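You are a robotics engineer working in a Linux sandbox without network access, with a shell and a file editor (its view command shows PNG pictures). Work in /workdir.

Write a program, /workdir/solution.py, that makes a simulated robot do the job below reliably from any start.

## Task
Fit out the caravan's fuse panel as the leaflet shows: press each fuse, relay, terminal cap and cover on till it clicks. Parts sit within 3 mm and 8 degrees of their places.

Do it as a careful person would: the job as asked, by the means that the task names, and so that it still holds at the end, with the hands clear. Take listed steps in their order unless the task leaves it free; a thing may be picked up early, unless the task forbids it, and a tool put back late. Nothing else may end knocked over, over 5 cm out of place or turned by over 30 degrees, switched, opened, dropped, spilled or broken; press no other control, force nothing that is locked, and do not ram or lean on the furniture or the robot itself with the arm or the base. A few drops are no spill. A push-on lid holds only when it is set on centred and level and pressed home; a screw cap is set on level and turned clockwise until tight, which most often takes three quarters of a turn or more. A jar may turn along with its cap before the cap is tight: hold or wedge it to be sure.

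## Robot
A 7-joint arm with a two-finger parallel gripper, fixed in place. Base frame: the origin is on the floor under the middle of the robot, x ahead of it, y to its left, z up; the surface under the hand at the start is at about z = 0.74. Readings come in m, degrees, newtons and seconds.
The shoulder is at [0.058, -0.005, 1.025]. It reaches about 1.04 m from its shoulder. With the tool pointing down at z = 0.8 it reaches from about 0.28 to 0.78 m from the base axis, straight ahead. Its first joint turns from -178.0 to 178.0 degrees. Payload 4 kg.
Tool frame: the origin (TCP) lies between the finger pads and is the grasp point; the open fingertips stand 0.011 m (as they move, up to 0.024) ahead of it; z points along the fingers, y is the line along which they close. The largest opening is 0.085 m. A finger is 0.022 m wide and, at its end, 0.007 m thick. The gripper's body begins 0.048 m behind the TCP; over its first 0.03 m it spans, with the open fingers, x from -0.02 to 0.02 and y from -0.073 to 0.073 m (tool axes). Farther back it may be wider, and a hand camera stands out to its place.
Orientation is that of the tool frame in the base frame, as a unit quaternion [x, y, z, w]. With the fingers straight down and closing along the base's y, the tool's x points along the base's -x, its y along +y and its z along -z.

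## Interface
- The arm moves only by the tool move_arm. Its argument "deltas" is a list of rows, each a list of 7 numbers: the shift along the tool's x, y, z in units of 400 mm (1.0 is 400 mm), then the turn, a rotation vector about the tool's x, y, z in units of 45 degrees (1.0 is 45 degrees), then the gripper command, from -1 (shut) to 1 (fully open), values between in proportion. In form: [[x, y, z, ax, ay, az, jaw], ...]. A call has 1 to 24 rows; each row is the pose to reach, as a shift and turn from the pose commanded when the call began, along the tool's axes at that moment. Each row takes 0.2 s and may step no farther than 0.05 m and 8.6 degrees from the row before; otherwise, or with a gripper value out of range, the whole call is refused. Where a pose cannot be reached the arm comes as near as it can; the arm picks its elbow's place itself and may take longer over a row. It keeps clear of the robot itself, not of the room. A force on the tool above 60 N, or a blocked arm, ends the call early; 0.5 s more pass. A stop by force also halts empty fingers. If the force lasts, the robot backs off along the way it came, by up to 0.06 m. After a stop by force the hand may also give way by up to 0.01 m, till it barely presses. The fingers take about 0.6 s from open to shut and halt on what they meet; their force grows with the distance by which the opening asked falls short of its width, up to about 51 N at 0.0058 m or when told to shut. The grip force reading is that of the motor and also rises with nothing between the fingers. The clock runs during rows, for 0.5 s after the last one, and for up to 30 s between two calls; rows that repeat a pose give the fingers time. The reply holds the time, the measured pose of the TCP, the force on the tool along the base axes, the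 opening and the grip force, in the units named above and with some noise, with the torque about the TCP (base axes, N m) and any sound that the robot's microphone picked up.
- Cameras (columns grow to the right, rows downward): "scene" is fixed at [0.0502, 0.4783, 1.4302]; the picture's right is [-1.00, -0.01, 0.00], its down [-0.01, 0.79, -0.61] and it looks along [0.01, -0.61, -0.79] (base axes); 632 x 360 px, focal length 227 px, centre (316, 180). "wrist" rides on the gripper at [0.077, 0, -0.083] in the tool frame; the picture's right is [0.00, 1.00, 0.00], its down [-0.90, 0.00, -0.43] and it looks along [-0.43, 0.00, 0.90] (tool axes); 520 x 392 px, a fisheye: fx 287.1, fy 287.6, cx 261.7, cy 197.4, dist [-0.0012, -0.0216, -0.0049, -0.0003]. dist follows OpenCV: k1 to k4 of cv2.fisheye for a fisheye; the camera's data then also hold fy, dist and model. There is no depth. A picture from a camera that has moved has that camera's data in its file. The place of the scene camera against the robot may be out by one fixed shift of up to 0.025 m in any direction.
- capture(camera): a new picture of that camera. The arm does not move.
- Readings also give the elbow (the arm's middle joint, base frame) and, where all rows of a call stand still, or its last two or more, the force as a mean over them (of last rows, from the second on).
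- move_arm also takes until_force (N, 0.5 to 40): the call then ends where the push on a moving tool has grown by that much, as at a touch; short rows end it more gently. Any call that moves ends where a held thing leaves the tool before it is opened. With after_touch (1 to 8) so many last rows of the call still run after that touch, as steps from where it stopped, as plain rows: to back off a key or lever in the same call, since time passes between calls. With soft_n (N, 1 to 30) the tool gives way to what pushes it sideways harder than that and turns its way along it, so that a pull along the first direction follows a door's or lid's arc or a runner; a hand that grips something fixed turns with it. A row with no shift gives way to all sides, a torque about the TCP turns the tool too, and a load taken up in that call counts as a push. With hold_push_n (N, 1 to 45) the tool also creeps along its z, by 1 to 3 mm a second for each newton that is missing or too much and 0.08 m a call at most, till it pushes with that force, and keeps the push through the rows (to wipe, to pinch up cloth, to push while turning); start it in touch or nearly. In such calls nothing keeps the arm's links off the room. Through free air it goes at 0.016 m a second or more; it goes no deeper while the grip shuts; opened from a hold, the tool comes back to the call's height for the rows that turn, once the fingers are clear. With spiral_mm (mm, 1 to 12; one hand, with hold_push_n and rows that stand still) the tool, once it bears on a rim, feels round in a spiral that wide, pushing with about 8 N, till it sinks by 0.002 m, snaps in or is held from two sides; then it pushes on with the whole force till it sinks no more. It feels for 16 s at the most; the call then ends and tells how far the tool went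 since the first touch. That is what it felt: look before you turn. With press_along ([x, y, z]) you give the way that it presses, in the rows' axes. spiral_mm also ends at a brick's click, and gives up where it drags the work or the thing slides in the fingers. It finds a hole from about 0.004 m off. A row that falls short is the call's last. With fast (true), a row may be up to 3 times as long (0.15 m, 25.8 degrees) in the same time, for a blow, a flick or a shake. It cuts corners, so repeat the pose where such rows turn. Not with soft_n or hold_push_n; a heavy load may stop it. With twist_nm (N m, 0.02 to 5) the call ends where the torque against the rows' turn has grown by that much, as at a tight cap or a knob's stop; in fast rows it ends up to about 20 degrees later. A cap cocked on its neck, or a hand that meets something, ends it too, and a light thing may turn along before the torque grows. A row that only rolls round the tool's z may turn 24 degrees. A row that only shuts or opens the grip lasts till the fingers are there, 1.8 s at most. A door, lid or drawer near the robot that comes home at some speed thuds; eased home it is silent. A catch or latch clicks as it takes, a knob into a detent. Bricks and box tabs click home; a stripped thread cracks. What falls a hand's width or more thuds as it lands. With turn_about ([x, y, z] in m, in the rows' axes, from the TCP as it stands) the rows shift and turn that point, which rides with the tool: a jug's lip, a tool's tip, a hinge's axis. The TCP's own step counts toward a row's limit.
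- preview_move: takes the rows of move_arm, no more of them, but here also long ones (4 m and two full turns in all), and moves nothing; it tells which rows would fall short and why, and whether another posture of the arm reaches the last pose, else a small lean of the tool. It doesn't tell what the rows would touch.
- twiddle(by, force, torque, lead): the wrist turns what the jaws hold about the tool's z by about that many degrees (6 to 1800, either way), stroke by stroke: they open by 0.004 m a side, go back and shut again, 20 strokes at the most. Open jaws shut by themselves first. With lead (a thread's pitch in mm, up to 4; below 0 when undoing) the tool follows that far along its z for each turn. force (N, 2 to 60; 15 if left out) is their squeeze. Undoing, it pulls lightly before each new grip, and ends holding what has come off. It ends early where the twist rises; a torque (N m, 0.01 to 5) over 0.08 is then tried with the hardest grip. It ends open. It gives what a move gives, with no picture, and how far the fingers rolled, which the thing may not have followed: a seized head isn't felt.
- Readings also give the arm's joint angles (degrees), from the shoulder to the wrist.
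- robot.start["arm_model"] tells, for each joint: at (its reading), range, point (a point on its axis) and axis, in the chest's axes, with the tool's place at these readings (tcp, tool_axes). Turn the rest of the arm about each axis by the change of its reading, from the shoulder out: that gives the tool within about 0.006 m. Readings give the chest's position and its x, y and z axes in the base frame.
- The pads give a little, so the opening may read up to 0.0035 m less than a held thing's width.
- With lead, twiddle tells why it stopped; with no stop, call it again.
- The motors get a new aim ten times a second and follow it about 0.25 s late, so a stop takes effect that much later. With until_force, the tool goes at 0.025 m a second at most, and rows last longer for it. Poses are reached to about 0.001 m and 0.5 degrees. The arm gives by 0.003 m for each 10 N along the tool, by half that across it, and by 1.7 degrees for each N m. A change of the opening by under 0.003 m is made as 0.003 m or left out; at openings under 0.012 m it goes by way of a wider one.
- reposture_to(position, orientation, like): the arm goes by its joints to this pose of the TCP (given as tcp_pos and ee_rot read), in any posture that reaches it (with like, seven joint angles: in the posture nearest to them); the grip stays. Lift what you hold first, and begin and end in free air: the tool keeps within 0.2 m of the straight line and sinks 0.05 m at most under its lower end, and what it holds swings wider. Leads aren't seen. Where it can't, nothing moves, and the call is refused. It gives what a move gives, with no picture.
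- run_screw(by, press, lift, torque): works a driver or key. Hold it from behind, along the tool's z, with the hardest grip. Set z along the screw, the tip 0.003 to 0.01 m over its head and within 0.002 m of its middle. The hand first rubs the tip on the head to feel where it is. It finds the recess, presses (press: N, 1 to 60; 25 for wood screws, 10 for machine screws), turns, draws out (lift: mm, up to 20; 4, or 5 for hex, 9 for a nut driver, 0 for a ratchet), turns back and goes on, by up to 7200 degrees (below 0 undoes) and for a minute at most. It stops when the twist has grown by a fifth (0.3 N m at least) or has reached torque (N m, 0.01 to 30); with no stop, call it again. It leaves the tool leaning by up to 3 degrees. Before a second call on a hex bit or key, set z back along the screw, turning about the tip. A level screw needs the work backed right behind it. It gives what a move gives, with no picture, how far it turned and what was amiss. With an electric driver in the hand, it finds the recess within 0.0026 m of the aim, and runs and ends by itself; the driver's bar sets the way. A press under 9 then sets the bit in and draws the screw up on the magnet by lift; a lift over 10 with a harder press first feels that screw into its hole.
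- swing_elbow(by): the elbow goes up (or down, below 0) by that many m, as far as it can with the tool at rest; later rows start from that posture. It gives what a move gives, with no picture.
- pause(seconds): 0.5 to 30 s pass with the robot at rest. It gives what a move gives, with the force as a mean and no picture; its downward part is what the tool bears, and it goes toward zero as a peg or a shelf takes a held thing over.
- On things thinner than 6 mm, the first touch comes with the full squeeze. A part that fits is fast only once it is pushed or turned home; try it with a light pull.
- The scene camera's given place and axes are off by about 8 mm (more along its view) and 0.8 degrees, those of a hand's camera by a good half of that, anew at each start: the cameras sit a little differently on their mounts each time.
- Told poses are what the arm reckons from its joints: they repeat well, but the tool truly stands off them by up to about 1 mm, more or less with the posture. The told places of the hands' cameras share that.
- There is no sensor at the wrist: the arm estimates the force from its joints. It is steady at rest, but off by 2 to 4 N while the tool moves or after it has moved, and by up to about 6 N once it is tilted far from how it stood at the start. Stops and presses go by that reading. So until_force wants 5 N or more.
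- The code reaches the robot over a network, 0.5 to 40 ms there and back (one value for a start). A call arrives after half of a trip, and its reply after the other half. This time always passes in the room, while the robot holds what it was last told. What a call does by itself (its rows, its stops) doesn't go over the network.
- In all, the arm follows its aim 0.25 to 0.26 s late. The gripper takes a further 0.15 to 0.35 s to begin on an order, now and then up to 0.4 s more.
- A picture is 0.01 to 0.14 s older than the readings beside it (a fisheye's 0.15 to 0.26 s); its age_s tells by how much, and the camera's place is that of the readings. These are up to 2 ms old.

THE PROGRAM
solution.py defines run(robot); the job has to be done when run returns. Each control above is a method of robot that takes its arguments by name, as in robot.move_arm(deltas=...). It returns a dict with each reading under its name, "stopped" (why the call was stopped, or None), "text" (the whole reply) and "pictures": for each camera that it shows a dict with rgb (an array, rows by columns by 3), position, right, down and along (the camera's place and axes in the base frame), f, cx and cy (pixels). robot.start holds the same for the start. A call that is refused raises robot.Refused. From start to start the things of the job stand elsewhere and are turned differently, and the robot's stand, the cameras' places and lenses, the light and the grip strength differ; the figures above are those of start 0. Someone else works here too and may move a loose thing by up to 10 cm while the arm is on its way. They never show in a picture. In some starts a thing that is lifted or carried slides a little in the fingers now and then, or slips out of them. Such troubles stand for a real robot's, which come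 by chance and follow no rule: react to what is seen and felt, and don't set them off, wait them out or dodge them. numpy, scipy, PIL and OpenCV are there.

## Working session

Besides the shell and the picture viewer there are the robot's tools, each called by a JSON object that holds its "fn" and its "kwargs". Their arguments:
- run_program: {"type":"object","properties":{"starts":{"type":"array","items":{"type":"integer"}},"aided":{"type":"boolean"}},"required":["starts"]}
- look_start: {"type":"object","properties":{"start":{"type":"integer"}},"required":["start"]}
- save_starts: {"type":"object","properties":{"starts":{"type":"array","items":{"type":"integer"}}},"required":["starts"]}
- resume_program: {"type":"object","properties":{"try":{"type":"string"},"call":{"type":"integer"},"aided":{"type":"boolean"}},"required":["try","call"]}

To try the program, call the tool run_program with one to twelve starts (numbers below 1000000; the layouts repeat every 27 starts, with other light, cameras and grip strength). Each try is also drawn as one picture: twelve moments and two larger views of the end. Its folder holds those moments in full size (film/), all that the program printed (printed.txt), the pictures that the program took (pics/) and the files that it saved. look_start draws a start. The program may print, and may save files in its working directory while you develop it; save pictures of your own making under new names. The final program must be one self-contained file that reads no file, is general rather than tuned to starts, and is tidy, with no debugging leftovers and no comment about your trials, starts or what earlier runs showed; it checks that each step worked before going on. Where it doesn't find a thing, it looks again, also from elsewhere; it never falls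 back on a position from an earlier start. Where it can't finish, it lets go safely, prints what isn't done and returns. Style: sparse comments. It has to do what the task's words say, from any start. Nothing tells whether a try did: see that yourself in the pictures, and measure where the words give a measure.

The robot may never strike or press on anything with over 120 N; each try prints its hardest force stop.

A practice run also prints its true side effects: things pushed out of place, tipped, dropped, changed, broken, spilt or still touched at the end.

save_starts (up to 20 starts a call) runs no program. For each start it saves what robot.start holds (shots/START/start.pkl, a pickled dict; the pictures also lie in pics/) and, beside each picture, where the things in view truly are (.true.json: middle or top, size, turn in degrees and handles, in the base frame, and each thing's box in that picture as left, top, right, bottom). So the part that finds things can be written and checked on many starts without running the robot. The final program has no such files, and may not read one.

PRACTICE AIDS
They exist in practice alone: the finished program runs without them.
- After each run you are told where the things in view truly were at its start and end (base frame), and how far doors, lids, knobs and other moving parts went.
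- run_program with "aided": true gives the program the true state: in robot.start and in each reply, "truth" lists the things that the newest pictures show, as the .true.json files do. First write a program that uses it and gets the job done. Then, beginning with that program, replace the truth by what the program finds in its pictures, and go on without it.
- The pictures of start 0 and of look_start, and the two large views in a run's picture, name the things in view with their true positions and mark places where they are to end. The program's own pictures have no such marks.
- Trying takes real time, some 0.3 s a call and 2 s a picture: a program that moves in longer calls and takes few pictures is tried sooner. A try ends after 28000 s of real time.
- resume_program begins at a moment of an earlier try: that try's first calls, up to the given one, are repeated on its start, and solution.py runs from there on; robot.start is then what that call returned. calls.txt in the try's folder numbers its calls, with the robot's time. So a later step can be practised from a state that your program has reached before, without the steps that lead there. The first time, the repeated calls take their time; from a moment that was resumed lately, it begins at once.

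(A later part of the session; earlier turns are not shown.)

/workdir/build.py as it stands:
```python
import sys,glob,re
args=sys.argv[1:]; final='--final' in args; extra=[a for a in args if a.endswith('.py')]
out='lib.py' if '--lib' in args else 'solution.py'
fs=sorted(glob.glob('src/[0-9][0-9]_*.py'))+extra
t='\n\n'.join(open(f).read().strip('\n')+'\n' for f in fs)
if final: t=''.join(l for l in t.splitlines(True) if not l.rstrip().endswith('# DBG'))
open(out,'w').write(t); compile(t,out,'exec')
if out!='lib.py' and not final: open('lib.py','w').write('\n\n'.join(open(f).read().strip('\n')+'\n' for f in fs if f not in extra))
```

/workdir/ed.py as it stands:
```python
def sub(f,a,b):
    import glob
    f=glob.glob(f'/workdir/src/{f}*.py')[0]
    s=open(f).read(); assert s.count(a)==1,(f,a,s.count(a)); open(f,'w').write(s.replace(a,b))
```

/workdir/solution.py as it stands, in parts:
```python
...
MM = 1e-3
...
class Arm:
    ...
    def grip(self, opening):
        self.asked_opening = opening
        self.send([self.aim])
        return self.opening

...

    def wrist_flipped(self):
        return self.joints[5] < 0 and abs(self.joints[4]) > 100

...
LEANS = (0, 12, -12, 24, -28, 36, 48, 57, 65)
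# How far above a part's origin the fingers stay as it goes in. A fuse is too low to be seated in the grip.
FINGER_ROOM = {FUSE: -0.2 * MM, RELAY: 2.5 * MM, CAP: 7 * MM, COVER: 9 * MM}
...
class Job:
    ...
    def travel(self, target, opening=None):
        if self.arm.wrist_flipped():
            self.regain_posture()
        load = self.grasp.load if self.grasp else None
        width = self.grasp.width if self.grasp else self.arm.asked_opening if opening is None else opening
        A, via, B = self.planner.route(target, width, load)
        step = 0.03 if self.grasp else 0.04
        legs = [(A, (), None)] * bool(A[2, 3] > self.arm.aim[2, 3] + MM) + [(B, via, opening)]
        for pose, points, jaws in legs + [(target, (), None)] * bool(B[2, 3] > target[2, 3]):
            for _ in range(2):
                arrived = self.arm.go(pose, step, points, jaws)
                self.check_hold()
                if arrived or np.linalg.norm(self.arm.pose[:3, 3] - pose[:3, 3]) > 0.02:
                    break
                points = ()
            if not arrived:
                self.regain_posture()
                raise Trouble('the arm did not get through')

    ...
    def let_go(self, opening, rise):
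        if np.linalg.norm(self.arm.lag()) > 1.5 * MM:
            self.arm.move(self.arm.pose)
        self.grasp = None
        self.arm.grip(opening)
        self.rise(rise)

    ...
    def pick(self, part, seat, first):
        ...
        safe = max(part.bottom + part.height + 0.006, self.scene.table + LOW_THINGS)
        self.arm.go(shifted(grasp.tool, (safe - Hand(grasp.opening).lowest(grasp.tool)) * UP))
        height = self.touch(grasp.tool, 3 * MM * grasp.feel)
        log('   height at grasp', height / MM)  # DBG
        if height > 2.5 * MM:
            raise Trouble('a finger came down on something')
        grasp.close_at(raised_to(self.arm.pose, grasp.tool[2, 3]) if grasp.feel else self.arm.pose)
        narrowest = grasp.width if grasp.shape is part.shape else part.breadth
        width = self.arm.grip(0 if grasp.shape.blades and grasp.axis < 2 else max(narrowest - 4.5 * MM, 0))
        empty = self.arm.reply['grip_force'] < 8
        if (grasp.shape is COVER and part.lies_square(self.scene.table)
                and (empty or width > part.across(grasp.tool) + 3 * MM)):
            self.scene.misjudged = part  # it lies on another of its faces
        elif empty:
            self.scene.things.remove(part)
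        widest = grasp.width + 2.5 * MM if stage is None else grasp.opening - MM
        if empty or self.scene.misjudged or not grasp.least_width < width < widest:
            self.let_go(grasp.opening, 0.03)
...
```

```bash
cd /workdir && python3 - <<'EOF'
from ed import sub
sub('10','''    def wrist_flipped(self):
        return self.joints[5] < 0 and abs(self.joints[4]) > 100''','''    def flipped(self):
        """Whether the shoulder or the wrist has swung over to its far side."""
        return any(self.joints[bend] < 0 and abs(self.joints[roll]) > 100 for bend, roll in ((1, 2), (5, 4)))''')
sub('70','self.arm.wrist_flipped()','self.arm.flipped()')
sub('70','''        width = self.arm.grip(0 if grasp.shape.blades and grasp.axis < 2 else max(narrowest - 4.5 * MM, 0))
''','''        squeeze = 0 if grasp.shape.blades and grasp.axis < 2 else max(narrowest - 4.5 * MM, 0)
        width = self.arm.grip(squeeze)
        if height < -2.5 * MM and width > grasp.width + 2.5 * MM:  # the fingers straddle what the part lies on
            self.let_go(grasp.opening, 4.5 * MM)
            width = self.arm.grip(squeeze)
''')
sub('60',"# How far above a part's origin the fingers stay as it goes in. A fuse is too low to be seated in the grip.","# How far above a part's origin the fingers stay as it goes in. They may meet the socket before a fuse has clicked.")
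EOF
python3 build.py && grep -n "flipped" solution.py; grep -n "" runs/045_start139/calls.txt | sed -n 1,5p; cat mkres.py | head -40
```

```text
313:    def flipped(self):
1553:        if self.arm.flipped():
1:1 8.0 s reposture_to
2:2 8.3 s capture
3:3 10.2 s move_arm
4:4 10.5 s capture
5:5 13.7 s move_arm
# mkres.py RUN SHOT FIRST_SEAT [LAST_SEAT] : writes xr.py, which restores the scene of that picture instead of get_bearings
from dv import *
run,n,k=sys.argv[1],int(sys.argv[2]),int(sys.argv[3]); k1=int(sys.argv[4])+1 if len(sys.argv)>4 else 17
pic,tool,op,mount,sc=pickle.load(open(f'runs/{run}/p{n:03d}.pkl','rb')); S=shot(run,n)[1]
data=(mount.tolist(),sc[0].tolist(),sc[1].tolist(),sc[2].tolist(),[(a,b,c.tolist(),d) for a,b,c,d in sc[3]],S.white.tolist())
open('xr.py','w').write(f'''
DATA = {data!r}
def restored(self):
    SH = {{s.name: s for s in (FUSE, RELAY, CAP, COVER, FUSE_HOLDER, RELAY_HOLDER, LEAFLET)}}
    self.mount = np.array(DATA[0]); S = self.scene = Scene.__new__(Scene)
    S.panel, S.gains, S.edge = np.array(DATA[1]), np.array(DATA[2], np.float32), np.array(DATA[3], np.float32); S.table = S.panel[2, 3]
    S.white, S.hunches, S.cover_astray, S.misjudged = np.array(DATA[5], np.float32), [], False, None
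    S.things = [Thing(SH[a], b, np.array(c)) for a, b, c, d in DATA[4] if not d]
    for seat in SEATS[:{k}]:
        S.things.append(Thing(seat.shape, seat.paint, S.panel @ frame(seat.place))); S.things[-1].fitted = seat
    self.planner = Planner(self.arm, S)
    for seat in SEATS[{k}:{k1}]:
        log('SEAT', seat.name, self.arm.reply['time_s']); print(seat.name, self.fit(seat))
    self.leave(seat)
    return []
Job.run = restored
''')
```

```bash
cd /workdir && grep -n -B1 -A1 "picture 4[3-7]$" runs/045_start139/log.txt | cut -c1-170; grep -n "31[0-9]\.[0-9] s\|32[0-9]\.[0-9] s\|33[0-3]\.[0-9] s" runs/045_start139/calls.txt
```

```text
726-    t314.3 [0.5333, 0.0388, 0.8043] F[0.9, 0.1, 1.6] w0.0847 g0.0 q[12, 35, 10, 110, -11, 25, 6]  
727:   picture 43
728-   seen yellow fuse at [0.5795 0.0061 0.7847] yaw 90.8 up [ 0.  0. -1.] q 0.50 n 1816
--
732-    t319.9 [0.5802, -0.0264, 0.8539] F[-0.1, 2.6, 1.0] w0.0293 g0.0 q[-8, 46, 19, 83, -42, 71, -46]  
733:   picture 44
734-   refit yellow fuse at [0.5802 0.0184 0.7847] yaw 82.7 up [ 0.  0. -1.] q 0.93 n 584 moved [ 0.6885 12.27    0.    ]
--
738-    t325.1 [0.5333, -0.0293, 0.804] F[-1.5, 0.3, -1.2] w0.0851 g0.1 q[1, 35, 7, 111, -13, 25, 16]  
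739:   picture 45
740-    t326.5 [0.5316, 0.0404, 0.8043] F[0.9, 0.6, 0.7] w0.0851 g0.1 q[12, 35, 10, 111, -12, 25, 7]  
741:   picture 46
742-   seen yellow fuse at [0.5794 0.0064 0.7847] yaw 90.5 up [ 0.  0. -1.] q 0.48 n 1813
--
745-    t331.7 [0.5796, -0.0267, 0.8539] F[0.7, 2.2, -0.1] w0.0297 g0.0 q[-7, 46, 20, 83, -43, 72, -46]  
746:   picture 47
747-   refit yellow fuse at [0.5801 0.0183 0.7847] yaw 83.0 up [ 0.  0. -1.] q 0.91 n 583 moved [ 0.7251 11.9836  0.    ]
211:211 312.3 s move_arm
212:212 313.0 s move_arm
213:213 313.4 s capture
214:214 314.3 s move_arm
215:215 314.7 s capture
216:216 316.8 s move_arm
217:217 319.9 s move_arm
218:218 320.3 s capture
219:219 321.2 s move_arm
220:220 324.4 s move_arm
221:221 325.1 s move_arm
222:222 325.5 s capture
223:223 326.5 s move_arm
224:224 326.8 s capture
225:225 328.5 s move_arm
226:226 331.7 s move_arm
227:227 332.0 s capture
228:228 333.3 s move_arm
```

```bash
cd /workdir && python3 mkres.py 045_start139 47 4 4 && python3 build.py xr.py && tail -3 solution.py | cut -c1-100
```

```text
    self.leave(seat)
    return []
Job.run = restored
```

{"fn": "resume_program", "kwargs": {"try": "045_start139", "call": 221}}

```text
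start 139: the program ran to its end; ended at 409 s after 64 calls; force stops 0; side effects: none; picture: runs/046_start139/film.png
truly, at the start (base frame, m): red fuse middle [0.438, -0.096, 0.743], turned -6.0 degrees; blue fuse middle [0.407, 0.265, 0.743], turned -14.0 degrees; red fuse middle [0.437, 0.213, 0.743], turned -94.0 degrees; yellow fuse middle [0.725, -0.263, 0.743], turned 29.0 degrees; blue fuse middle [0.406, 0.024, 0.743], turned 162.0 degrees; green fuse middle [0.414, 0.081, 0.743], turned 26.0 degrees; orange fuse middle [0.356, -0.319, 0.743], turned -38.0 degrees; yellow fuse middle [0.752, 0.389, 0.743], turned 63.0 degrees; red fuse middle [0.67, -0.319, 0.743], turned 115.0 degrees; black relay middle [0.567, -0.444, 0.748], turned -103.0 degrees; purple relay middle [0.705, -0.155, 0.748], turned 8.0 degrees; black relay middle [0.435, -0.023, 0.748], turned -12.0 degrees; red terminal cap middle [0.655, -0.168, 0.751], turned -34.0 degrees; black terminal cap middle [0.464, -0.26, 0.751], turned 36.0 degrees; fuse cover middle [0.589, 0.446, 0.752], turned -146.0 degrees; fuse cover middle [0.639, 0.229, 0.752], turned -114.0 degrees
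truly, at the end (base frame, m): red fuse middle [0.58, 0.03, 0.78], turned -90.0 degrees; yellow fuse middle [0.579, 0.004, 0.779], turned -90.0 degrees; blue fuse middle [0.58, 0.056, 0.78], turned -90.0 degrees; green fuse middle [0.453, 0.158, 0.743], turned 30.0 degrees; black relay middle [0.567, -0.444, 0.748], turned -103.0 degrees; purple relay middle [0.705, -0.155, 0.748], turned 8.0 degrees; black relay middle [0.435, -0.023, 0.748], turned -12.0 degrees; red terminal cap middle [0.655, -0.168, 0.751], turned -34.0 degrees; black terminal cap middle [0.464, -0.26, 0.751], turned 36.0 degrees; fuse cover middle [0.589, 0.446, 0.752], turned -146.0 degrees; fuse cover middle [0.639, 0.229, 0.752], turned -114.0 degrees; fuse panel leaflet middle [0.848, -0.101, 0.873], turned -89.0 degrees; relay holder middle [0.61, -0.28, 0.747], turned -90.0 degrees; fuse holder middle [0.525, 0.285, 0.746], turned -90.0 degrees; fuse holder middle [0.525, -0.285, 0.746], turned -90.0 degrees
yellow fuse in place 5 of the back row: it does not lie where it was expected
yellow fuse in place 5 of the back row True
Every part has clicked home.
```

```bash
cd /workdir && grep -A9 "height at grasp" runs/046_start139/log.txt | head -14 | cut -c1-190; python3 build.py; md5sum solution.py
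```

```text
   height at grasp -2.915
    t349.4 [0.5799, -0.0044, 0.7991] F[4.0, 2.9, 2.9] w0.0253 g42.5 q[-5, 50, 19, 87, -47, 64, -42]  
    t350.6 [0.5798, -0.0045, 0.7992] F[0.2, 3.4, 1.7] w0.0293 g0.0 q[-5, 50, 20, 87, -47, 65, -43]  
    t351.3 [0.5799, -0.0047, 0.8039] F[-0.5, 2.0, -0.7] w0.0293 g0.0 q[-5, 50, 20, 86, -46, 65, -44]  
    t352.6 [0.5798, -0.0047, 0.8038] F[-1.1, 1.8, -0.7] w0.0191 g42.8 q[-5, 50, 20, 86, -46, 65, -44]  
    t353.5 [0.5795, -0.0043, 0.8312] F[-0.7, 0.6, -1.4] w0.0191 g42.9 q[-4, 48, 22, 86, -46, 68, -45]  
    t358.8 [0.3759, -0.0442, 0.8233] F[-0.7, 1.7, -0.4] w0.0191 g42.7 q[-66, 60, -27, 107, -25, 63, 142]  
    t359.6 [0.3675, -0.0457, 0.8222] F[-0.7, 3.2, -1.1] w0.0191 g42.7 q[-68, 62, -28, 108, -24, 64, 149]  
    t360.4 [0.3677, -0.0463, 0.792] F[-3.1, 3.1, 0.1] w0.0191 g43.1 q[-67, 66, -27, 106, -23, 61, 150]  
    t363.0 [0.3678, -0.0458, 0.7602] F[-1.4, 4.3, 0.5] w0.0191 g42.6 q[-67, 70, -26, 104, -22, 60, 152]  stopped in row 10: the force on the tool changed by as much as was ask
--
   height at grasp -0.3367
    t379.7 [0.3628, -0.0475, 0.7601] F[-2.2, 2.1, -0.6] w0.0191 g43.0 q[-88, 80, -46, 114, -2, 42, 128]  
    t381.1 [0.3624, -0.0473, 0.829] F[-1.2, 2.2, -2.1] w0.0191 g43.3 q[-90, 71, -52, 117, -5, 46, 124]  
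b7fa847ba5b2967eefb06f1f39a0bb4b  solution.py
```

{"fn": "run_program", "kwargs": {"starts": [150,151,152,153,154,155,156,157,158,159,160,161]}}

```text
start 150: the program ran to its end; ended at 1014 s after 756 calls; force stops 0; side effects: none; picture: runs/047_start150/film.png
truly, at the start (base frame, m): red fuse middle [0.754, 0.083, 0.743], turned 49.0 degrees; orange fuse middle [0.727, 0.157, 0.743], turned -173.0 degrees; blue fuse middle [0.474, 0.095, 0.743], turned -173.0 degrees; red fuse middle [0.697, 0.05, 0.743], turned 139.0 degrees; yellow fuse middle [0.583, -0.405, 0.743], turned 25.0 degrees; blue fuse middle [0.799, -0.195, 0.743], turned -79.0 degrees; green fuse middle [0.524, 0.37, 0.743], turned 43.0 degrees; orange fuse middle [0.772, -0.259, 0.743], turned -122.0 degrees; yellow fuse middle [0.476, 0.282, 0.743], turned -29.0 degrees; red fuse middle [0.472, 0.17, 0.743], turned 68.0 degrees; black relay middle [0.498, -0.219, 0.748], turned 7.0 degrees; purple relay middle [0.703, -0.058, 0.748], turned -154.0 degrees; black relay middle [0.652, -0.381, 0.748], turned 41.0 degrees; red terminal cap middle [0.623, -0.082, 0.751], turned -180.0 degrees; black terminal cap middle [0.723, -0.137, 0.751], turned 15.0 degrees; fuse cover middle [0.674, 0.359, 0.752], turned 69.0 degrees
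truly, at the end (base frame, m): red fuse middle [0.57, 0.104, 0.779], turned -90.0 degrees; orange fuse middle [0.629, 0.182, 0.779], turned -90.0 degrees; blue fuse middle [0.63, 0.156, 0.78], turned -90.0 degrees; red fuse middle [0.63, 0.13, 0.779], turned -90.0 degrees; yellow fuse middle [0.57, 0.13, 0.778], turned -90.0 degrees; blue fuse middle [0.57, 0.208, 0.779], turned -90.0 degrees; green fuse middle [0.569, 0.182, 0.779], turned -90.0 degrees; orange fuse middle [0.57, 0.156, 0.779], turned -90.0 degrees; yellow fuse middle [0.629, 0.104, 0.779], turned -90.0 degrees; red fuse middle [0.63, 0.208, 0.779], turned -90.0 degrees; black relay middle [0.644, 0.048, 0.787], turned -90.0 degrees; purple relay middle [0.6, 0.048, 0.787], turned -90.0 degrees; black relay middle [0.556, 0.048, 0.787], turned -90.0 degrees; red terminal cap middle [0.63, -0.008, 0.779], turned 166.0 degrees; black terminal cap middle [0.57, -0.008, 0.779], turned -12.0 degrees; fuse cover middle [0.63, 0.156, 0.781], turned 90.0 degrees
blue fuse in place 1 of the front row: the fingers did not close on it squarely
Every part has clicked home.

start 151: the program ran to its end; ended at 1011 s after 734 calls; force stops 0; side effects: none; picture: runs/047_start151/film.png
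truly, at the start (base frame, m): red fuse middle [0.403, -0.316, 0.743], turned -98.0 degrees; orange fuse middle [0.437, -0.271, 0.743], turned -60.0 degrees; blue fuse middle [0.432, -0.146, 0.743], turned 84.0 degrees; red fuse middle [0.693, -0.236, 0.743], turned 147.0 degrees; yellow fuse middle [0.138, -0.623, 0.743], turned -121.0 degrees; blue fuse middle [0.302, -0.445, 0.743], turned 82.0 degrees; orange fuse middle [0.273, -0.49, 0.743], turned -44.0 degrees; red fuse middle [0.178, -0.801, 0.743], turned 117.0 degrees; black relay middle [0.184, -0.497, 0.748], turned -152.0 degrees; purple relay middle [0.425, -0.581, 0.748], turned -4.0 degrees; black relay middle [0.219, -0.773, 0.748], turned -13.0 degrees; red terminal cap middle [0.249, -0.413, 0.751], turned 11.0 degrees; black terminal cap middle [0.168, -0.549, 0.751], turned -22.0 degrees; fuse cover middle [0.588, -0.405, 0.752], turned 60.0 degrees; fuse cover middle [0.798, -0.197, 0.752], turned -149.0 degrees; fuse holder middle [0.219, -0.606, 0.746], turned -145.0 degrees
truly, at the end (base frame, m): red fuse middle [0.557, -0.334, 0.779], turned -135.0 degrees; orange fuse middle [0.539, -0.352, 0.78], turned -135.0 degrees; blue fuse middle [0.515, -0.291, 0.778], turned -135.0 degrees; red fuse middle [0.502, -0.389, 0.78], turned -135.0 degrees; yellow fuse middle [0.459, -0.346, 0.779], turned -135.0 degrees; blue fuse middle [0.52, -0.37, 0.779], turned -135.0 degrees; green fuse middle [0.496, -0.309, 0.779], turned -135.0 degrees; orange fuse middle [0.478, -0.328, 0.779], turned -135.0 degrees; yellow fuse middle [0.484, -0.407, 0.778], turned -135.0 degrees; red fuse middle [0.441, -0.365, 0.779], turned -135.0 degrees; black relay middle [0.454, -0.457, 0.787], turned -135.0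 degrees; purple relay middle [0.423, -0.425, 0.787], turned -135.0 degrees; black relay middle [0.392, -0.394, 0.787], turned -135.0 degrees; red terminal cap middle [0.404, -0.486, 0.779], turned 0.0 degrees; black terminal cap middle [0.362, -0.444, 0.779], turned -13.0 degrees; fuse cover middle [0.52, -0.371, 0.781], turned 45.0 degrees
orange fuse in place 2 of the back row: the fingers did not close on it squarely
Every part has clicked home.

start 152: the program ran to its end; ended at 983 s after 739 calls; force stops 0; side effects: none; picture: runs/047_start152/film.png
truly, at the start (base frame, m): red fuse middle [0.693, 0.204, 0.743], turned -49.0 degrees; blue fuse middle [0.407, 0.664, 0.743], turned 2.0 degrees; red fuse middle [0.425, 0.416, 0.743], turned -71.0 degrees; yellow fuse middle [0.316, -0.088, 0.743], turned -113.0 degrees; blue fuse middle [0.429, -0.04, 0.743], turned -53.0 degrees; green fuse middle [0.357, 0.307, 0.743], turned 75.0 degrees; orange fuse middle [0.404, 0.259, 0.743], turned 115.0 degrees; yellow fuse middle [0.542, 0.665, 0.743], turned -160.0 degrees; red fuse middle [0.63, 0.06, 0.743], turned -86.0 degrees; black relay middle [0.587, -0.158, 0.748], turned -77.0 degrees; purple relay middle [0.713, -0.111, 0.748], turned 150.0 degrees; black relay middle [0.662, -0.254, 0.748], turned 158.0 degrees; red terminal cap middle [0.472, 0.071, 0.751], turned 88.0 degrees; black terminal cap middle [0.672, 0.152, 0.751], turned -34.0 degrees; fuse cover middle [0.595, 0.546, 0.752], turned -81.0 degrees; fuse cover middle [0.72, 0.49, 0.752], turned 171.0 degrees
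truly, at the end (base frame, m): red fuse middle [0.58, 0.28, 0.779], turned -90.0 degrees; orange fuse middle [0.58, 0.332, 0.78], turned -90.0 degrees; blue fuse middle [0.52, 0.358, 0.778], turned -90.0 degrees; red fuse middle [0.579, 0.358, 0.779], turned -90.0 degrees; yellow fuse middle [0.52, 0.28, 0.778], turned -90.0 degrees; blue fuse middle [0.58, 0.306, 0.779], turned -90.0 degrees; green fuse middle [0.52, 0.332, 0.779], turned -90.0 degrees; orange fuse middle [0.52, 0.306, 0.779], turned -90.0 degrees; yellow fuse middle [0.58, 0.254, 0.779], turned -90.0 degrees; red fuse middle [0.52, 0.254, 0.779], turned -90.0 degrees; black relay middle [0.594, 0.198, 0.787], turned -90.0 degrees; purple relay middle [0.55, 0.199, 0.787], turned -90.0 degrees; black relay middle [0.506, 0.198, 0.787], turned -90.0 degrees; red terminal cap middle [0.58, 0.142, 0.779], turned 45.0 degrees; black terminal cap middle [0.52, 0.142, 0.779], turned -72.0 degrees; fuse cover middle [0.52, 0.306, 0.781], turned -90.0 degrees
orange fuse in place 2 of the back row: the part slipped out of the fingers
orange fuse in place 3 of the front row: the part slipped out of the fingers
purple relay in socket 2: the part slipped out of the fingers
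Every part has clicked home.

start 153: the program ran to its end; ended at 989 s after 719 calls; force stops 0; side effects: none; picture: runs/047_start153/film.png
truly, at the start (base frame, m): red fuse middle [0.453, -0.292, 0.743], turned -69.0 degrees; orange fuse middle [0.627, 0.367, 0.743], turned 78.0 degrees; blue fuse middle [0.392, 0.146, 0.743], turned 25.0 degrees; red fuse middle [0.678, 0.157, 0.743], turned 59.0 degrees; yellow fuse middle [0.453, -0.355, 0.743], turned 71.0 degrees; blue fuse middle [0.682, -0.347, 0.743], turned -91.0 degrees; green fuse middle [0.816, 0.128, 0.743], turned 39.0 degrees; orange fuse middle [0.547, -0.462, 0.743], turned -97.0 degrees; yellow fuse middle [0.441, 0.263, 0.743], turned -154.0 degrees; red fuse middle [0.383, -0.461, 0.743], turned 76.0 degrees; black relay middle [0.694, -0.032, 0.748], turned 136.0 degrees; purple relay middle [0.358, -0.318, 0.748], turned 45.0 degrees; black relay middle [0.674, -0.196, 0.748], turned -14.0 degrees; red terminal cap middle [0.684, -0.107, 0.751], turned 170.0 degrees; black terminal cap middle [0.388, -0.382, 0.751], turned -74.0 degrees; fuse cover middle [0.61, 0.243, 0.752], turned -83.0 degrees
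truly, at the end (base frame, m): red fuse middle [0.58, -0.02, 0.779], turned -90.0 degrees; orange fuse middle [0.58, 0.032, 0.779], turned -90.0 degrees; blue fuse middle [0.58, 0.006, 0.779], turned -90.0 degrees; red fuse middle [0.58, 0.058, 0.779], turned -90.0 degrees; yellow fuse middle [0.58, -0.046, 0.779], turned -90.0 degrees; blue fuse middle [0.52, 0.058, 0.779], turned -90.0 degrees; green fuse middle [0.52, 0.032, 0.779], turned -90.0 degrees; orange fuse middle [0.52, 0.006, 0.779], turned -90.0 degrees; yellow fuse middle [0.52, -0.02, 0.779], turned -90.0 degrees; red fuse middle [0.52, -0.046, 0.779], turned -90.0 degrees; black relay middle [0.506, -0.102, 0.787], turned -90.0 degrees; purple relay middle [0.55, -0.102, 0.787], turned -90.0 degrees; black relay middle [0.594, -0.102, 0.787], turned -90.0 degrees; red terminal cap middle [0.58, -0.158, 0.779], turned 145.0 degrees; black terminal cap middle [0.52, -0.158, 0.779], turned -47.0 degrees; fuse cover middle [0.58, 0.006, 0.781], turned -90.0 degrees
green fuse in place 2 of the front row: the fingers did not close on it squarely
green fuse in place 2 of the front row: the fingers did not close on it squarely
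green fuse in place 2 of the front row: the fingers did not close on it squarely
green fuse in place 2 of the front row: the fingers did not close on it squarely
Every part has clicked home.

start 154: the program ran to its end; ended at 926 s after 694 calls; force stops 0; side effects: none; picture: runs/047_start154/film.png
truly, at the start (base frame, m): red fuse middle [0.438, -0.282, 0.743], turned 124.0 degrees; orange fuse middle [0.329, 0.006, 0.743], turned -162.0 degrees; blue fuse middle [0.6, 0.198, 0.743], turned 22.0 degrees; red fuse middle [0.436, 0.038, 0.743], turned -2.0 degrees; yellow fuse middle [0.473, -0.353, 0.743], turned -138.0 degrees; green fuse middle [0.598, 0.269, 0.743], turned -94.0 degrees; orange fuse middle [0.702, -0.426, 0.743], turned -8.0 degrees; yellow fuse middle [0.683, 0.069, 0.743], turned -104.0 degrees; red fuse middle [0.672, -0.305, 0.743], turned 70.0 degrees; black relay middle [0.696, -0.19, 0.748], turned -174.0 degrees; purple relay middle [0.41, -0.157, 0.748], turned 114.0 degrees; black relay middle [0.697, -0.241, 0.748], turned -167.0 degrees; red terminal cap middle [0.738, -0.405, 0.751], turned -24.0 degrees; black terminal cap middle [0.394, -0.268, 0.751], turned -80.0 degrees; fuse cover middle [0.528, 0.401, 0.752], turned -176.0 degrees; fuse cover middle [0.816, 0.315, 0.752], turned -63.0 degrees
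truly, at the end (base frame, m): red fuse middle [0.58, -0.02, 0.779], turned -90.0 degrees; orange fuse middle [0.58, 0.032, 0.779], turned -90.0 degrees; blue fuse middle [0.52, 0.058, 0.779], turned -90.0 degrees; red fuse middle [0.58, 0.058, 0.778], turned -90.0 degrees; yellow fuse middle [0.52, -0.02, 0.78], turned -90.0 degrees; blue fuse middle [0.58, 0.006, 0.779], turned -90.0 degrees; green fuse middle [0.52, 0.032, 0.78], turned -90.0 degrees; orange fuse middle [0.52, 0.006, 0.779], turned -90.0 degrees; yellow fuse middle [0.58, -0.046, 0.779], turned -90.0 degrees; red fuse middle [0.52, -0.046, 0.779], turned -90.0 degrees; black relay middle [0.594, -0.102, 0.787], turned -90.0 degrees; purple relay middle [0.55, -0.102, 0.787], turned -90.0 degrees; black relay middle [0.506, -0.102, 0.787], turned -90.0 degrees; red terminal cap middle [0.58, -0.158, 0.779], turned -77.0 degrees; black terminal cap middle [0.52, -0.158, 0.779], turned -75.0 degrees; fuse cover middle [0.52, 0.006, 0.781], turned 90.0 degrees
Every part has clicked home.

start 155: the program ran to its end; ended at 989 s after 743 calls; force stops 0; side effects: none; picture: runs/047_start155/film.png
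truly, at the start (base frame, m): red fuse middle [0.485, -0.414, 0.743], turned 34.0 degrees; orange fuse middle [0.615, 0.147, 0.743], turned 35.0 degrees; blue fuse middle [0.434, -0.004, 0.743], turned 79.0 degrees; red fuse middle [0.424, 0.245, 0.743], turned 150.0 degrees; yellow fuse middle [0.683, -0.159, 0.743], turned 170.0 degrees; blue fuse middle [0.682, -0.237, 0.743], turned -9.0 degrees; green fuse middle [0.647, 0.042, 0.743], turned 40.0 degrees; orange fuse middle [0.419, -0.291, 0.743], turned -160.0 degrees; yellow fuse middle [0.651, -0.072, 0.743], turned 138.0 degrees; red fuse middle [0.679, -0.025, 0.743], turned -159.0 degrees; black relay middle [0.671, -0.548, 0.748], turned 59.0 degrees; purple relay middle [0.424, -0.358, 0.748], turned -107.0 degrees; black relay middle [0.593, -0.233, 0.748], turned 91.0 degrees; red terminal cap middle [0.44, -0.554, 0.751], turned 174.0 degrees; black terminal cap middle [0.686, -0.374, 0.751], turned -66.0 degrees; fuse cover middle [0.677, 0.205, 0.752], turned 91.0 degrees
truly, at the end (base frame, m): red fuse middle [0.52, -0.046, 0.78], turned -90.0 degrees; orange fuse middle [0.58, 0.032, 0.779], turned -90.0 degrees; blue fuse middle [0.58, 0.006, 0.779], turned -90.0 degrees; red fuse middle [0.58, -0.02, 0.779], turned -90.0 degrees; yellow fuse middle [0.52, -0.02, 0.779], turned 90.0 degrees; blue fuse middle [0.52, 0.058, 0.779], turned -90.0 degrees; green fuse middle [0.52, 0.032, 0.778], turned -90.0 degrees; orange fuse middle [0.52, 0.006, 0.779], turned -90.0 degrees; yellow fuse middle [0.58, -0.046, 0.779], turned -90.0 degrees; red fuse middle [0.58, 0.058, 0.779], turned -90.0 degrees; black relay middle [0.506, -0.102, 0.787], turned -90.0 degrees; purple relay middle [0.55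, -0.102, 0.787], turned -90.0 degrees; black relay middle [0.594, -0.102, 0.787], turned -90.0 degrees; red terminal cap middle [0.58, -0.158, 0.779], turned -165.0 degrees; black terminal cap middle [0.52, -0.158, 0.779], turned -76.0 degrees; fuse cover middle [0.58, 0.006, 0.781], turned 90.0 degrees
orange fuse in place 2 of the back row: the part slipped out of the fingers
yellow fuse in place 4 of the front row: the part slipped out of the fingers
Every part has clicked home.

start 156: the program ran to its end; ended at 930 s after 691 calls; force stops 0; side effects: none; picture: runs/047_start156/film.png
truly, at the start (base frame, m): red fuse middle [0.705, -0.325, 0.743], turned 61.0 degrees; orange fuse middle [0.47, 0.394, 0.743], turned 86.0 degrees; blue fuse middle [0.662, 0.105, 0.743], turned 75.0 degrees; red fuse middle [0.69, 0.162, 0.743], turned -128.0 degrees; yellow fuse middle [0.781, -0.346, 0.743], turned -178.0 degrees; blue fuse middle [0.37, -0.074, 0.743], turned -60.0 degrees; green fuse middle [0.459, 0.161, 0.743], turned -57.0 degrees; orange fuse middle [0.665, -0.124, 0.743], turned 143.0 degrees; yellow fuse middle [0.396, 0.148, 0.743], turned -109.0 degrees; red fuse middle [0.635, -0.357, 0.743], turned 0.0 degrees; black relay middle [0.671, -0.268, 0.748], turned -13.0 degrees; purple relay middle [0.589, -0.237, 0.752], turned 173.0 degrees; black relay middle [0.436, -0.039, 0.748], turned -19.0 degrees; red terminal cap middle [0.553, -0.428, 0.751], turned 96.0 degrees; black terminal cap middle [0.584, -0.504, 0.751], turned -12.0 degrees; fuse cover middle [0.664, 0.356, 0.752], turned -101.0 degrees
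truly, at the end (base frame, m): red fuse middle [0.58, 0.03, 0.779], turned -90.0 degrees; orange fuse middle [0.52, 0.056, 0.779], turned -90.0 degrees; blue fuse middle [0.58, 0.056, 0.779], turned -90.0 degrees; red fuse middle [0.58, 0.108, 0.779], turned -90.0 degrees; yellow fuse middle [0.52, 0.03, 0.778], turned -90.0 degrees; blue fuse middle [0.52, 0.108, 0.779], turned -90.0 degrees; green fuse middle [0.52, 0.082, 0.779], turned -90.0 degrees; orange fuse middle [0.58, 0.082, 0.78], turned -90.0 degrees; yellow fuse middle [0.58, 0.004, 0.779], turned -90.0 degrees; red fuse middle [0.52, 0.004, 0.779], turned -90.0 degrees; black relay middle [0.506, -0.052, 0.787], turned -90.0 degrees; purple relay middle [0.55, -0.052, 0.787], turned -90.0 degrees; black relay middle [0.594, -0.052, 0.787], turned -90.0 degrees; red terminal cap middle [0.58, -0.108, 0.779], turned 103.0 degrees; black terminal cap middle [0.52, -0.108, 0.779], turned -15.0 degrees; fuse cover middle [0.58, 0.056, 0.781], turned -90.0 degrees
red fuse in place 4 of the back row: the part slipped out of the fingers
Every part has clicked home.

start 157: the program ran to its end; ended at 1038 s after 754 calls; force stops 0; side effects: none; picture: runs/047_start157/film.png
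truly, at the start (base frame, m): red fuse middle [0.391, -0.125, 0.743], turned 159.0 degrees; orange fuse middle [0.45, -0.154, 0.743], turned 15.0 degrees; blue fuse middle [0.333, 0.18, 0.743], turned 48.0 degrees; red fuse middle [0.68, 0.336, 0.743], turned -3.0 degrees; yellow fuse middle [0.674, -0.533, 0.743], turned -126.0 degrees; blue fuse middle [0.701, -0.267, 0.743], turned -13.0 degrees; green fuse middle [0.692, 0.194, 0.743], turned -159.0 degrees; orange fuse middle [0.46, -0.098, 0.743], turned 178.0 degrees; yellow fuse middle [0.445, 0.137, 0.743], turned 99.0 degrees; red fuse middle [0.325, -0.291, 0.743], turned -3.0 degrees; black relay middle [0.619, -0.456, 0.748], turned 7.0 degrees; purple relay middle [0.364, -0.187, 0.748], turned 105.0 degrees; black relay middle [0.685, -0.15, 0.748], turned 84.0 degrees; red terminal cap middle [0.54, -0.477, 0.751], turned -11.0 degrees; black terminal cap middle [0.647, -0.204, 0.751], turned -110.0 degrees; fuse cover middle [0.429, 0.031, 0.752], turned -98.0 degrees
truly, at the end (base frame, m): red fuse middle [0.58, 0.058, 0.779], turned -90.0 degrees; orange fuse middle [0.52, 0.006, 0.779], turned -90.0 degrees; blue fuse middle [0.52, 0.058, 0.779], turned -90.0 degrees; red fuse middle [0.58, -0.02, 0.779], turned -90.0 degrees; yellow fuse middle [0.52, -0.02, 0.779], turned -90.0 degrees; blue fuse middle [0.58, 0.006, 0.779], turned -90.0 degrees; green fuse middle [0.52, 0.032, 0.78], turned -90.0 degrees; orange fuse middle [0.58, 0.032, 0.779], turned -90.0 degrees; yellow fuse middle [0.58, -0.046, 0.779], turned -90.0 degrees; red fuse middle [0.52, -0.046, 0.78], turned -90.0 degrees; black relay middle [0.506, -0.102, 0.787], turned -90.0 degrees; purple relay middle [0.55,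 -0.102, 0.787], turned -90.0 degrees; black relay middle [0.594, -0.102, 0.787], turned -90.0 degrees; red terminal cap middle [0.58, -0.158, 0.779], turned -1.0 degrees; black terminal cap middle [0.52, -0.158, 0.779], turned -104.0 degrees; fuse cover middle [0.58, 0.006, 0.781], turned -90.0 degrees
yellow fuse in place 4 of the front row: the fingers did not close on it squarely
yellow fuse in place 4 of the front row: the part slipped out of the fingers
Every part has clicked home.

start 158: the program ran to its end; ended at 971 s after 737 calls; force stops 0; side effects: none; picture: runs/047_start158/film.png
truly, at the start (base frame, m): red fuse middle [0.668, 0.021, 0.743], turned -51.0 degrees; orange fuse middle [0.507, 0.263, 0.743], turned -120.0 degrees; blue fuse middle [0.714, 0.127, 0.743], turned 85.0 degrees; red fuse middle [0.619, 0.391, 0.743], turned 80.0 degrees; blue fuse middle [0.715, 0.076, 0.743], turned 53.0 degrees; green fuse middle [0.648, 0.422, 0.743], turned -14.0 degrees; orange fuse middle [0.496, 0.056, 0.743], turned -138.0 degrees; yellow fuse middle [0.496, 0.563, 0.743], turned -178.0 degrees; red fuse middle [0.742, -0.267, 0.743], turned -117.0 degrees; black relay middle [0.503, -0.21, 0.748], turned -92.0 degrees; purple relay middle [0.601, -0.237, 0.748], turned -158.0 degrees; black relay middle [0.517, 0.01, 0.748], turned -135.0 degrees; red terminal cap middle [0.531, -0.289, 0.751], turned 33.0 degrees; black terminal cap middle [0.428, 0.047, 0.751], turned -53.0 degrees; fuse cover middle [0.456, 0.197, 0.752], turned 83.0 degrees; fuse cover middle [0.752, 0.587, 0.752], turned -87.0 degrees
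truly, at the end (base frame, m): red fuse middle [0.63, 0.23, 0.779], turned -90.0 degrees; orange fuse middle [0.629, 0.282, 0.778], turned -90.0 degrees; blue fuse middle [0.63, 0.256, 0.779], turned -90.0 degrees; red fuse middle [0.63, 0.308, 0.779], turned -90.0 degrees; yellow fuse middle [0.63, 0.204, 0.779], turned -90.0 degrees; blue fuse middle [0.57, 0.308, 0.778], turned -90.0 degrees; green fuse middle [0.57, 0.282, 0.778], turned -90.0 degrees; orange fuse middle [0.57, 0.256, 0.779], turned -90.0 degrees; yellow fuse middle [0.57, 0.23, 0.779], turned -90.0 degrees; red fuse middle [0.57, 0.204, 0.779], turned -90.0 degrees; black relay middle [0.555, 0.148, 0.787], turned -90.0 degrees; purple relay middle [0.6, 0.149, 0.787], turned -90.0 degrees; black relay middle [0.644, 0.148, 0.787], turned -90.0 degrees; red terminal cap middle [0.63, 0.092, 0.779], turned 45.0 degrees; black terminal cap middle [0.57, 0.092, 0.779], turned -100.0 degrees; fuse cover middle [0.63, 0.256, 0.781], turned 90.0 degrees
cover of the front row: the part slipped out of the fingers
Every part has clicked home.

start 159: the program ran to its end; ended at 997 s after 724 calls; force stops 0; side effects: none; picture: runs/047_start159/film.png
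truly, at the start (base frame, m): red fuse middle [0.77, -0.201, 0.743], turned 159.0 degrees; orange fuse middle [0.71, 0.26, 0.743], turned -154.0 degrees; blue fuse middle [0.69, 0.315, 0.743], turned 151.0 degrees; red fuse middle [0.692, 0.433, 0.743], turned 127.0 degrees; yellow fuse middle [0.408, 0.049, 0.743], turned -160.0 degrees; blue fuse middle [0.558, -0.094, 0.743], turned -157.0 degrees; green fuse middle [0.473, 0.484, 0.743], turned 24.0 degrees; orange fuse middle [0.407, -0.003, 0.743], turned 40.0 degrees; yellow fuse middle [0.462, 0.169, 0.743], turned -12.0 degrees; red fuse middle [0.692, 0.146, 0.743], turned -52.0 degrees; black relay middle [0.452, -0.053, 0.748], turned -85.0 degrees; purple relay middle [0.579, -0.017, 0.748], turned -87.0 degrees; black relay middle [0.686, -0.05, 0.748], turned 35.0 degrees; black terminal cap middle [0.342, -0.147, 0.751], turned -153.0 degrees; fuse cover middle [0.395, 0.293, 0.752], turned 103.0 degrees; fuse cover middle [0.629, 0.461, 0.752], turned -86.0 degrees
truly, at the end (base frame, m): red fuse middle [0.52, 0.154, 0.779], turned -90.0 degrees; orange fuse middle [0.58, 0.232, 0.779], turned -90.0 degrees; blue fuse middle [0.58, 0.206, 0.779], turned -90.0 degrees; red fuse middle [0.58, 0.18, 0.78], turned -90.0 degrees; yellow fuse middle [0.52, 0.18, 0.779], turned -90.0 degrees; blue fuse middle [0.52, 0.258, 0.779], turned -90.0 degrees; green fuse middle [0.52, 0.232, 0.779], turned -90.0 degrees; orange fuse middle [0.52, 0.206, 0.78], turned -90.0 degrees; yellow fuse middle [0.58, 0.154, 0.779], turned -90.0 degrees; red fuse middle [0.58, 0.258, 0.779], turned -90.0 degrees; black relay middle [0.506, 0.098, 0.787], turned -90.0 degrees; purple relay middle [0.55, 0.098, 0.787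], turned -90.0 degrees; black relay middle [0.594, 0.098, 0.787], turned -90.0 degrees; red terminal cap middle [0.58, 0.042, 0.779], turned -45.0 degrees; black terminal cap middle [0.52, 0.042, 0.779], turned -164.0 degrees; fuse cover middle [0.58, 0.206, 0.781], turned 90.0 degrees
orange fuse in place 2 of the back row: the part slipped out of the fingers
Every part has clicked home.

start 160: the program ran to its end; ended at 969 s after 748 calls; force stops 0; side effects: none; picture: runs/047_start160/film.png
truly, at the start (base frame, m): red fuse middle [0.651, -0.013, 0.743], turned 56.0 degrees; orange fuse middle [0.464, 0.249, 0.743], turned 69.0 degrees; red fuse middle [0.651, 0.165, 0.743], turned 132.0 degrees; yellow fuse middle [0.676, -0.078, 0.743], turned -29.0 degrees; blue fuse middle [0.57, -0.1, 0.745], turned -15.0 degrees; green fuse middle [0.538, 0.459, 0.743], turned -69.0 degrees; orange fuse middle [0.649, -0.131, 0.743], turned -12.0 degrees; yellow fuse middle [0.404, 0.117, 0.743], turned 109.0 degrees; black relay middle [0.376, -0.15, 0.748], turned -168.0 degrees; purple relay middle [0.668, -0.364, 0.748], turned -18.0 degrees; black relay middle [0.736, -0.291, 0.748], turned -43.0 degrees; red terminal cap middle [0.472, -0.326, 0.751], turned 149.0 degrees; black terminal cap middle [0.711, -0.414, 0.751], turned -150.0 degrees; fuse cover middle [0.594, 0.336, 0.752], turned -74.0 degrees; fuse cover middle [0.701, 0.339, 0.752], turned -90.0 degrees; fuse holder middle [0.525, 0.335, 0.746], turned -90.0 degrees
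truly, at the end (base frame, m): red fuse middle [0.519, 0.054, 0.779], turned -90.0 degrees; orange fuse middle [0.58, 0.132, 0.779], turned -90.0 degrees; blue fuse middle [0.58, 0.106, 0.779], turned -90.0 degrees; red fuse middle [0.58, 0.158, 0.78], turned -90.0 degrees; yellow fuse middle [0.58, 0.054, 0.779], turned -90.0 degrees; blue fuse middle [0.52, 0.158, 0.779], turned -90.0 degrees; green fuse middle [0.52, 0.132, 0.779], turned -90.0 degrees; orange fuse middle [0.52, 0.106, 0.78], turned -90.0 degrees; yellow fuse middle [0.52, 0.08, 0.779], turned -90.0 degrees; red fuse middle [0.58, 0.08, 0.78], turned -90.0 degrees; black relay middle [0.594, -0.001, 0.787], turned -90.0 degrees; purple relay middle [0.55, -0.002, 0.787], turned -90.0 degrees; black relay middle [0.506, -0.002, 0.787], turned -90.0 degrees; red terminal cap middle [0.58, -0.058, 0.779], turned 147.0 degrees; black terminal cap middle [0.52, -0.058, 0.779], turned 163.0 degrees; fuse cover middle [0.58, 0.106, 0.781], turned -90.0 degrees
Every part has clicked home.

start 161: the program ran to its end; ended at 958 s after 710 calls; force stops 0; side effects: none; picture: runs/047_start161/film.png
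truly, at the start (base frame, m): red fuse middle [0.201, -0.528, 0.743], turned 67.0 degrees; orange fuse middle [0.564, -0.482, 0.743], turned -58.0 degrees; blue fuse middle [0.547, -0.33, 0.745], turned -31.0 degrees; red fuse middle [0.595, -0.293, 0.743], turned 6.0 degrees; yellow fuse middle [0.358, -0.662, 0.743], turned -66.0 degrees; blue fuse middle [0.297, -0.729, 0.743], turned -130.0 degrees; green fuse middle [0.304, -0.33, 0.743], turned 129.0 degrees; orange fuse middle [0.246, -0.358, 0.743], turned 62.0 degrees; yellow fuse middle [0.809, -0.234, 0.743], turned 6.0 degrees; red fuse middle [0.125, -0.455, 0.743], turned -35.0 degrees; black relay middle [0.103, -0.748, 0.748], turned -3.0 degrees; purple relay middle [0.257, -0.503, 0.748], turned 151.0 degrees; black relay middle [0.476, -0.585, 0.748], turned -141.0 degrees; red terminal cap middle [-0.004, -0.717, 0.751], turned 150.0 degrees; black terminal cap middle [0.405, -0.742, 0.751], turned 73.0 degrees; fuse cover middle [0.55, -0.117, 0.752], turned -166.0 degrees
truly, at the end (base frame, m): red fuse middle [0.466, -0.424, 0.779], turned -135.0 degrees; orange fuse middle [0.503, -0.387, 0.779], turned -135.0 degrees; blue fuse middle [0.485, -0.405, 0.779], turned -135.0 degrees; red fuse middle [0.522, -0.369, 0.779], turned -135.0 degrees; yellow fuse middle [0.448, -0.442, 0.779], turned -135.0 degrees; blue fuse middle [0.479, -0.326, 0.779], turned -135.0 degrees; green fuse middle [0.461, -0.345, 0.779], turned -135.0 degrees; orange fuse middle [0.442, -0.363, 0.779], turned -135.0 degrees; yellow fuse middle [0.424, -0.381, 0.779], turned -135.0 degrees; red fuse middle [0.406, -0.4, 0.779], turned -135.0 degrees; black relay middle [0.356, -0.43, 0.787], turned -135.0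 degrees; purple relay middle [0.387, -0.461, 0.787], turned -135.0 degrees; black relay middle [0.418, -0.492, 0.787], turned -135.0 degrees; red terminal cap middle [0.369, -0.522, 0.779], turned -179.0 degrees; black terminal cap middle [0.327, -0.479, 0.779], turned -17.0 degrees; fuse cover middle [0.443, -0.363, 0.781], turned 45.0 degrees
Every part has clicked home.
```

```bash
cd /workdir && cp -r src src_047; python3 e42.py 045 047; grep -h "SEAT\|refit\|  grasp\|TROUBLE\|height at\| seen green" runs/047_start153/log.txt | awk '/SEAT green/,/SEAT orange fuse in place 3/' | cut -c1-170; grep -A1 "height at grasp" runs/047_start153/log.txt | grep -o " w[0-9.]* g[0-9.]*" | sed -n 12,20p | tr '\n' ' '
```

```text
240 inserts, missed 0 clicked in the grip 142
tool at release [-0.6 -0.1  0.7  1.2  1.3] force [ 9.  10.2 16.4 23.6 27.3]
fuse at release [1.3 1.6 2.6 3.6 4.3] offset [1.  1.3 2.  2.9 3.5] touch [-3.9 -3.3 -2.5 -1.4 -0.3]
{'stage': 260, 'direct': 245, 'direct of the fingers': 5, 'direct it was expected': 1, 'stage not get through': 2, 'stage of the fingers': 7, 'stage on it squarely': 8}
SEAT green fuse in place 2 of the front row 392.6
   seen green fuse at [0.8172 0.1296 0.7426] yaw 38.4 up [1.   0.   0.05] q 0.97 n 856
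   refit green fuse at [0.8165 0.1287 0.7426] yaw 37.7 up [1.   0.   0.05] q 0.99 n 538 moved [-0.6479 -0.9048  0.    ]
  grasp lump to stage cost 3.9 axis 1 lean 36 roll -60 [0.8124 0.1319 0.7658] 0.03529 True
   height at grasp -0.6473
  TROUBLE green fuse in place 2 of the front row the fingers did not close on it squarely
   seen green fuse at [0.8206 0.1322 0.7426] yaw 38.5 up [1.   0.   0.05] q 0.97 n 849
   refit green fuse at [0.8204 0.132  0.7426] yaw 39.0 up [1.   0.   0.05] q 0.99 n 534 moved [-0.1263 -0.2867  0.    ]
  grasp lump to stage cost 4.0 axis 1 lean 24 roll -40 [0.8189 0.1316 0.7664] 0.03529 True
   height at grasp -0.56
  TROUBLE green fuse in place 2 of the front row the fingers did not close on it squarely
   seen green fuse at [0.8225 0.136  0.7426] yaw 60.2 up [1.   0.   0.05] q 0.97 n 845
   refit green fuse at [0.8223 0.1357 0.7426] yaw 61.1 up [1.   0.   0.05] q 0.97 n 542 moved [-0.0969 -0.2749  0.    ]
  grasp lump to stage cost 4.2 axis 1 lean 48 roll -61 [0.8142 0.1438 0.7642] 0.03529 True
   height at grasp -0.705
  TROUBLE green fuse in place 2 of the front row the fingers did not close on it squarely
   seen green fuse at [0.8277 0.1434 0.7426] yaw 52.7 up [1.   0.   0.05] q 0.94 n 840
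   refit green fuse at [0.8277 0.1434 0.7426] yaw 52.8 up [1.   0.   0.05] q 0.99 n 537 moved [-0.0032 -0.0005  0.    ]
  grasp lump to stage cost 3.5 axis 1 lean 24 roll -41 [0.8264 0.1429 0.7664] 0.03529 True
   height at grasp -0.86
  TROUBLE green fuse in place 2 of the front row the fingers did not close on it squarely
   seen green fuse at [0.8291 0.15   0.7426] yaw 59.9 up [1.   0.   0.05] q 0.97 n 655
   refit green fuse at [0.8288 0.15   0.7426] yaw 59.8 up [1.   0.   0.05] q 0.99 n 532 moved [-0.3223  0.0402  0.    ]
  grasp lump to stage cost 3.6 axis 1 lean 24 roll -21 [0.8275 0.1492 0.7664] 0.03529 True
   height at grasp -0.66
   seen green fuse at [0.4191 0.0299 0.7426] yaw 1.8 up [1.   0.   0.05] q 0.96 n 1496
   refit green fuse at [0.4184 0.0301 0.7426] yaw 3.8 up [1.   0.   0.05] q 0.92 n 602 moved [-0.6955  0.0532  0.    ]
  grasp fuse to stage cost 2.1 axis 1 lean 0 roll -1 [0.4154 0.0299 0.7643] 0.0291 True
   height at grasp -0.8945
   refit green fuse at [0.4347 0.0883 0.7426] yaw -75.6 up [1.   0.   0.05] q 0.91 n 554 moved [ 0.4152 -1.8373  0.    ]
  grasp fuse direct cost 6.8 axis 1 lean 65 roll -92 [0.429  0.1106 0.7602] 0.0291 True
   height at grasp -0.3367
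SEAT orange fuse in place 3 of the front row 532.3
 w0.0192 g45.2  w0.014 g0.5  w0.0143 g0.7  w0.0151 g1.1  w0.0149 g0.1  w0.0192 g17.3  w0.0192 g44.7  w0.0192 g44.8  w0.0192 g44.4 
```

```bash
cd /workdir && for s in 150 151 157; do echo == $s; n=$(grep -n "squarely" runs/047_start$s/log.txt | head -1 | cut -d: -f1); sed -n "$((n-14)),$((n+16))p" runs/047_start$s/log.txt | grep "refit\|  grasp\|seen\|height at\|g[0-9][0-9]\.\|TROUBLE" | cut -c1-170; done
```

```text
== 150
   seen blue fuse at [ 0.7993 -0.1955  0.7426] yaw -79.7 up [1.   0.   0.05] q 0.96 n 1553
   refit blue fuse at [ 0.7992 -0.1945  0.7426] yaw -81.5 up [1.   0.   0.05] q 0.92 n 593 moved [-0.0108  1.0218  0.    ]
  grasp lump to stage cost 3.8 axis 1 lean 12 roll -145 [ 0.7944 -0.1951  0.7657] 0.03529 True
   height at grasp -0.9206
  TROUBLE blue fuse in place 1 of the front row the fingers did not close on it squarely
   seen orange fuse at [ 0.7713 -0.2599  0.7426] yaw -122.0 up [1.   0.   0.05] q 0.81 n 1281
   seen blue fuse at [ 0.8013 -0.1978  0.7426] yaw -72.1 up [1.   0.   0.05] q 0.94 n 1560
   refit blue fuse at [ 0.8014 -0.1977  0.7426] yaw -71.9 up [1.   0.   0.05] q 0.95 n 592 moved [0.0792 0.1441 0.    ]
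  grasp fuse to stage cost 8.7 axis 2 lean 12 roll 33 [ 0.7995 -0.1983  0.7661] 0.0285 True
== 151
   seen orange fuse at [ 0.4362 -0.2719  0.7426] yaw -60.4 up [1.   0.   0.05] q 0.89 n 1581
   refit orange fuse at [ 0.436  -0.2712  0.7426] yaw -60.6 up [1.   0.   0.05] q 0.79 n 655 moved [-0.1684  0.7466  0.    ]
  grasp fuse to stage cost 1.6 axis 1 lean 0 roll -25 [ 0.4345 -0.2686  0.7643] 0.0291 True
   height at grasp -0.2945
    t130.4 [0.4346, -0.2683, 0.7643] F[1.4, -1.4, 1.3] w0.0 g42.8 q[-33, 43, 4, 103, -4, 34, -21]  
  TROUBLE orange fuse in place 2 of the back row the fingers did not close on it squarely
   seen orange fuse at [ 0.4466 -0.2203  0.7426] yaw -57.5 up [1.   0.   0.05] q 0.89 n 1463
   seen orange fuse at [ 0.4466 -0.2206  0.7426] yaw -57.1 up [1.   0.   0.05] q 0.88 n 1593
   seen blue fuse at [ 0.4319 -0.1457  0.7426] yaw 84.5 up [1.   0.   0.05] q 0.89 n 1363
   refit orange fuse at [ 0.4463 -0.2197  0.7426] yaw -57.4 up [1.   0.   0.05] q 0.85 n 657 moved [-0.3033  0.8506  0.    ]
  grasp fuse to stage cost 1.6 axis 1 lean 0 roll -28 [ 0.4447 -0.2172  0.7643] 0.0291 True
== 157
   seen yellow fuse at [ 0.6732 -0.5331  0.7426] yaw -125.9 up [1.   0.   0.05] q 0.91 n 1419
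   refit yellow fuse at [ 0.6732 -0.5331  0.7426] yaw -125.2 up [1.   0.   0.05] q 0.98 n 514 moved [0.0554 0.087  0.    ]
  grasp lump to stage cost 3.5 axis 1 lean 24 roll -29 [ 0.6736 -0.5315  0.7664] 0.03529 True
   height at grasp -1.16
  TROUBLE yellow fuse in place 4 of the front row the fingers did not close on it squarely
   seen yellow fuse at [ 0.6696 -0.5228  0.7426] yaw -169.1 up [1.   0.   0.05] q 0.90 n 1408
   refit yellow fuse at [ 0.6719 -0.5222  0.7426] yaw -170.2 up [1.   0.   0.05] q 0.83 n 554 moved [2.3059 0.5247 0.    ]
  grasp fuse to stage cost 6.5 axis 1 lean 28 roll -130 [ 0.6695 -0.5226  0.7666] 0.0291 True
   height at grasp -1.015
    t540.9 [0.6702, -0.5231, 0.766] F[-0.1, 2.4, 4.9] w0.0192 g53.7 q[-47, 79, 18, 24, -45, 68, -108]  
    t542.0 [0.669, -0.523, 0.8033] F[1.3, 1.4, 0.7] w0.0 g43.1 q[-47, 76, 18, 23, -44, 71, -110]  stopped in row 2: the held thing left the tool; the commanded pose is 
```

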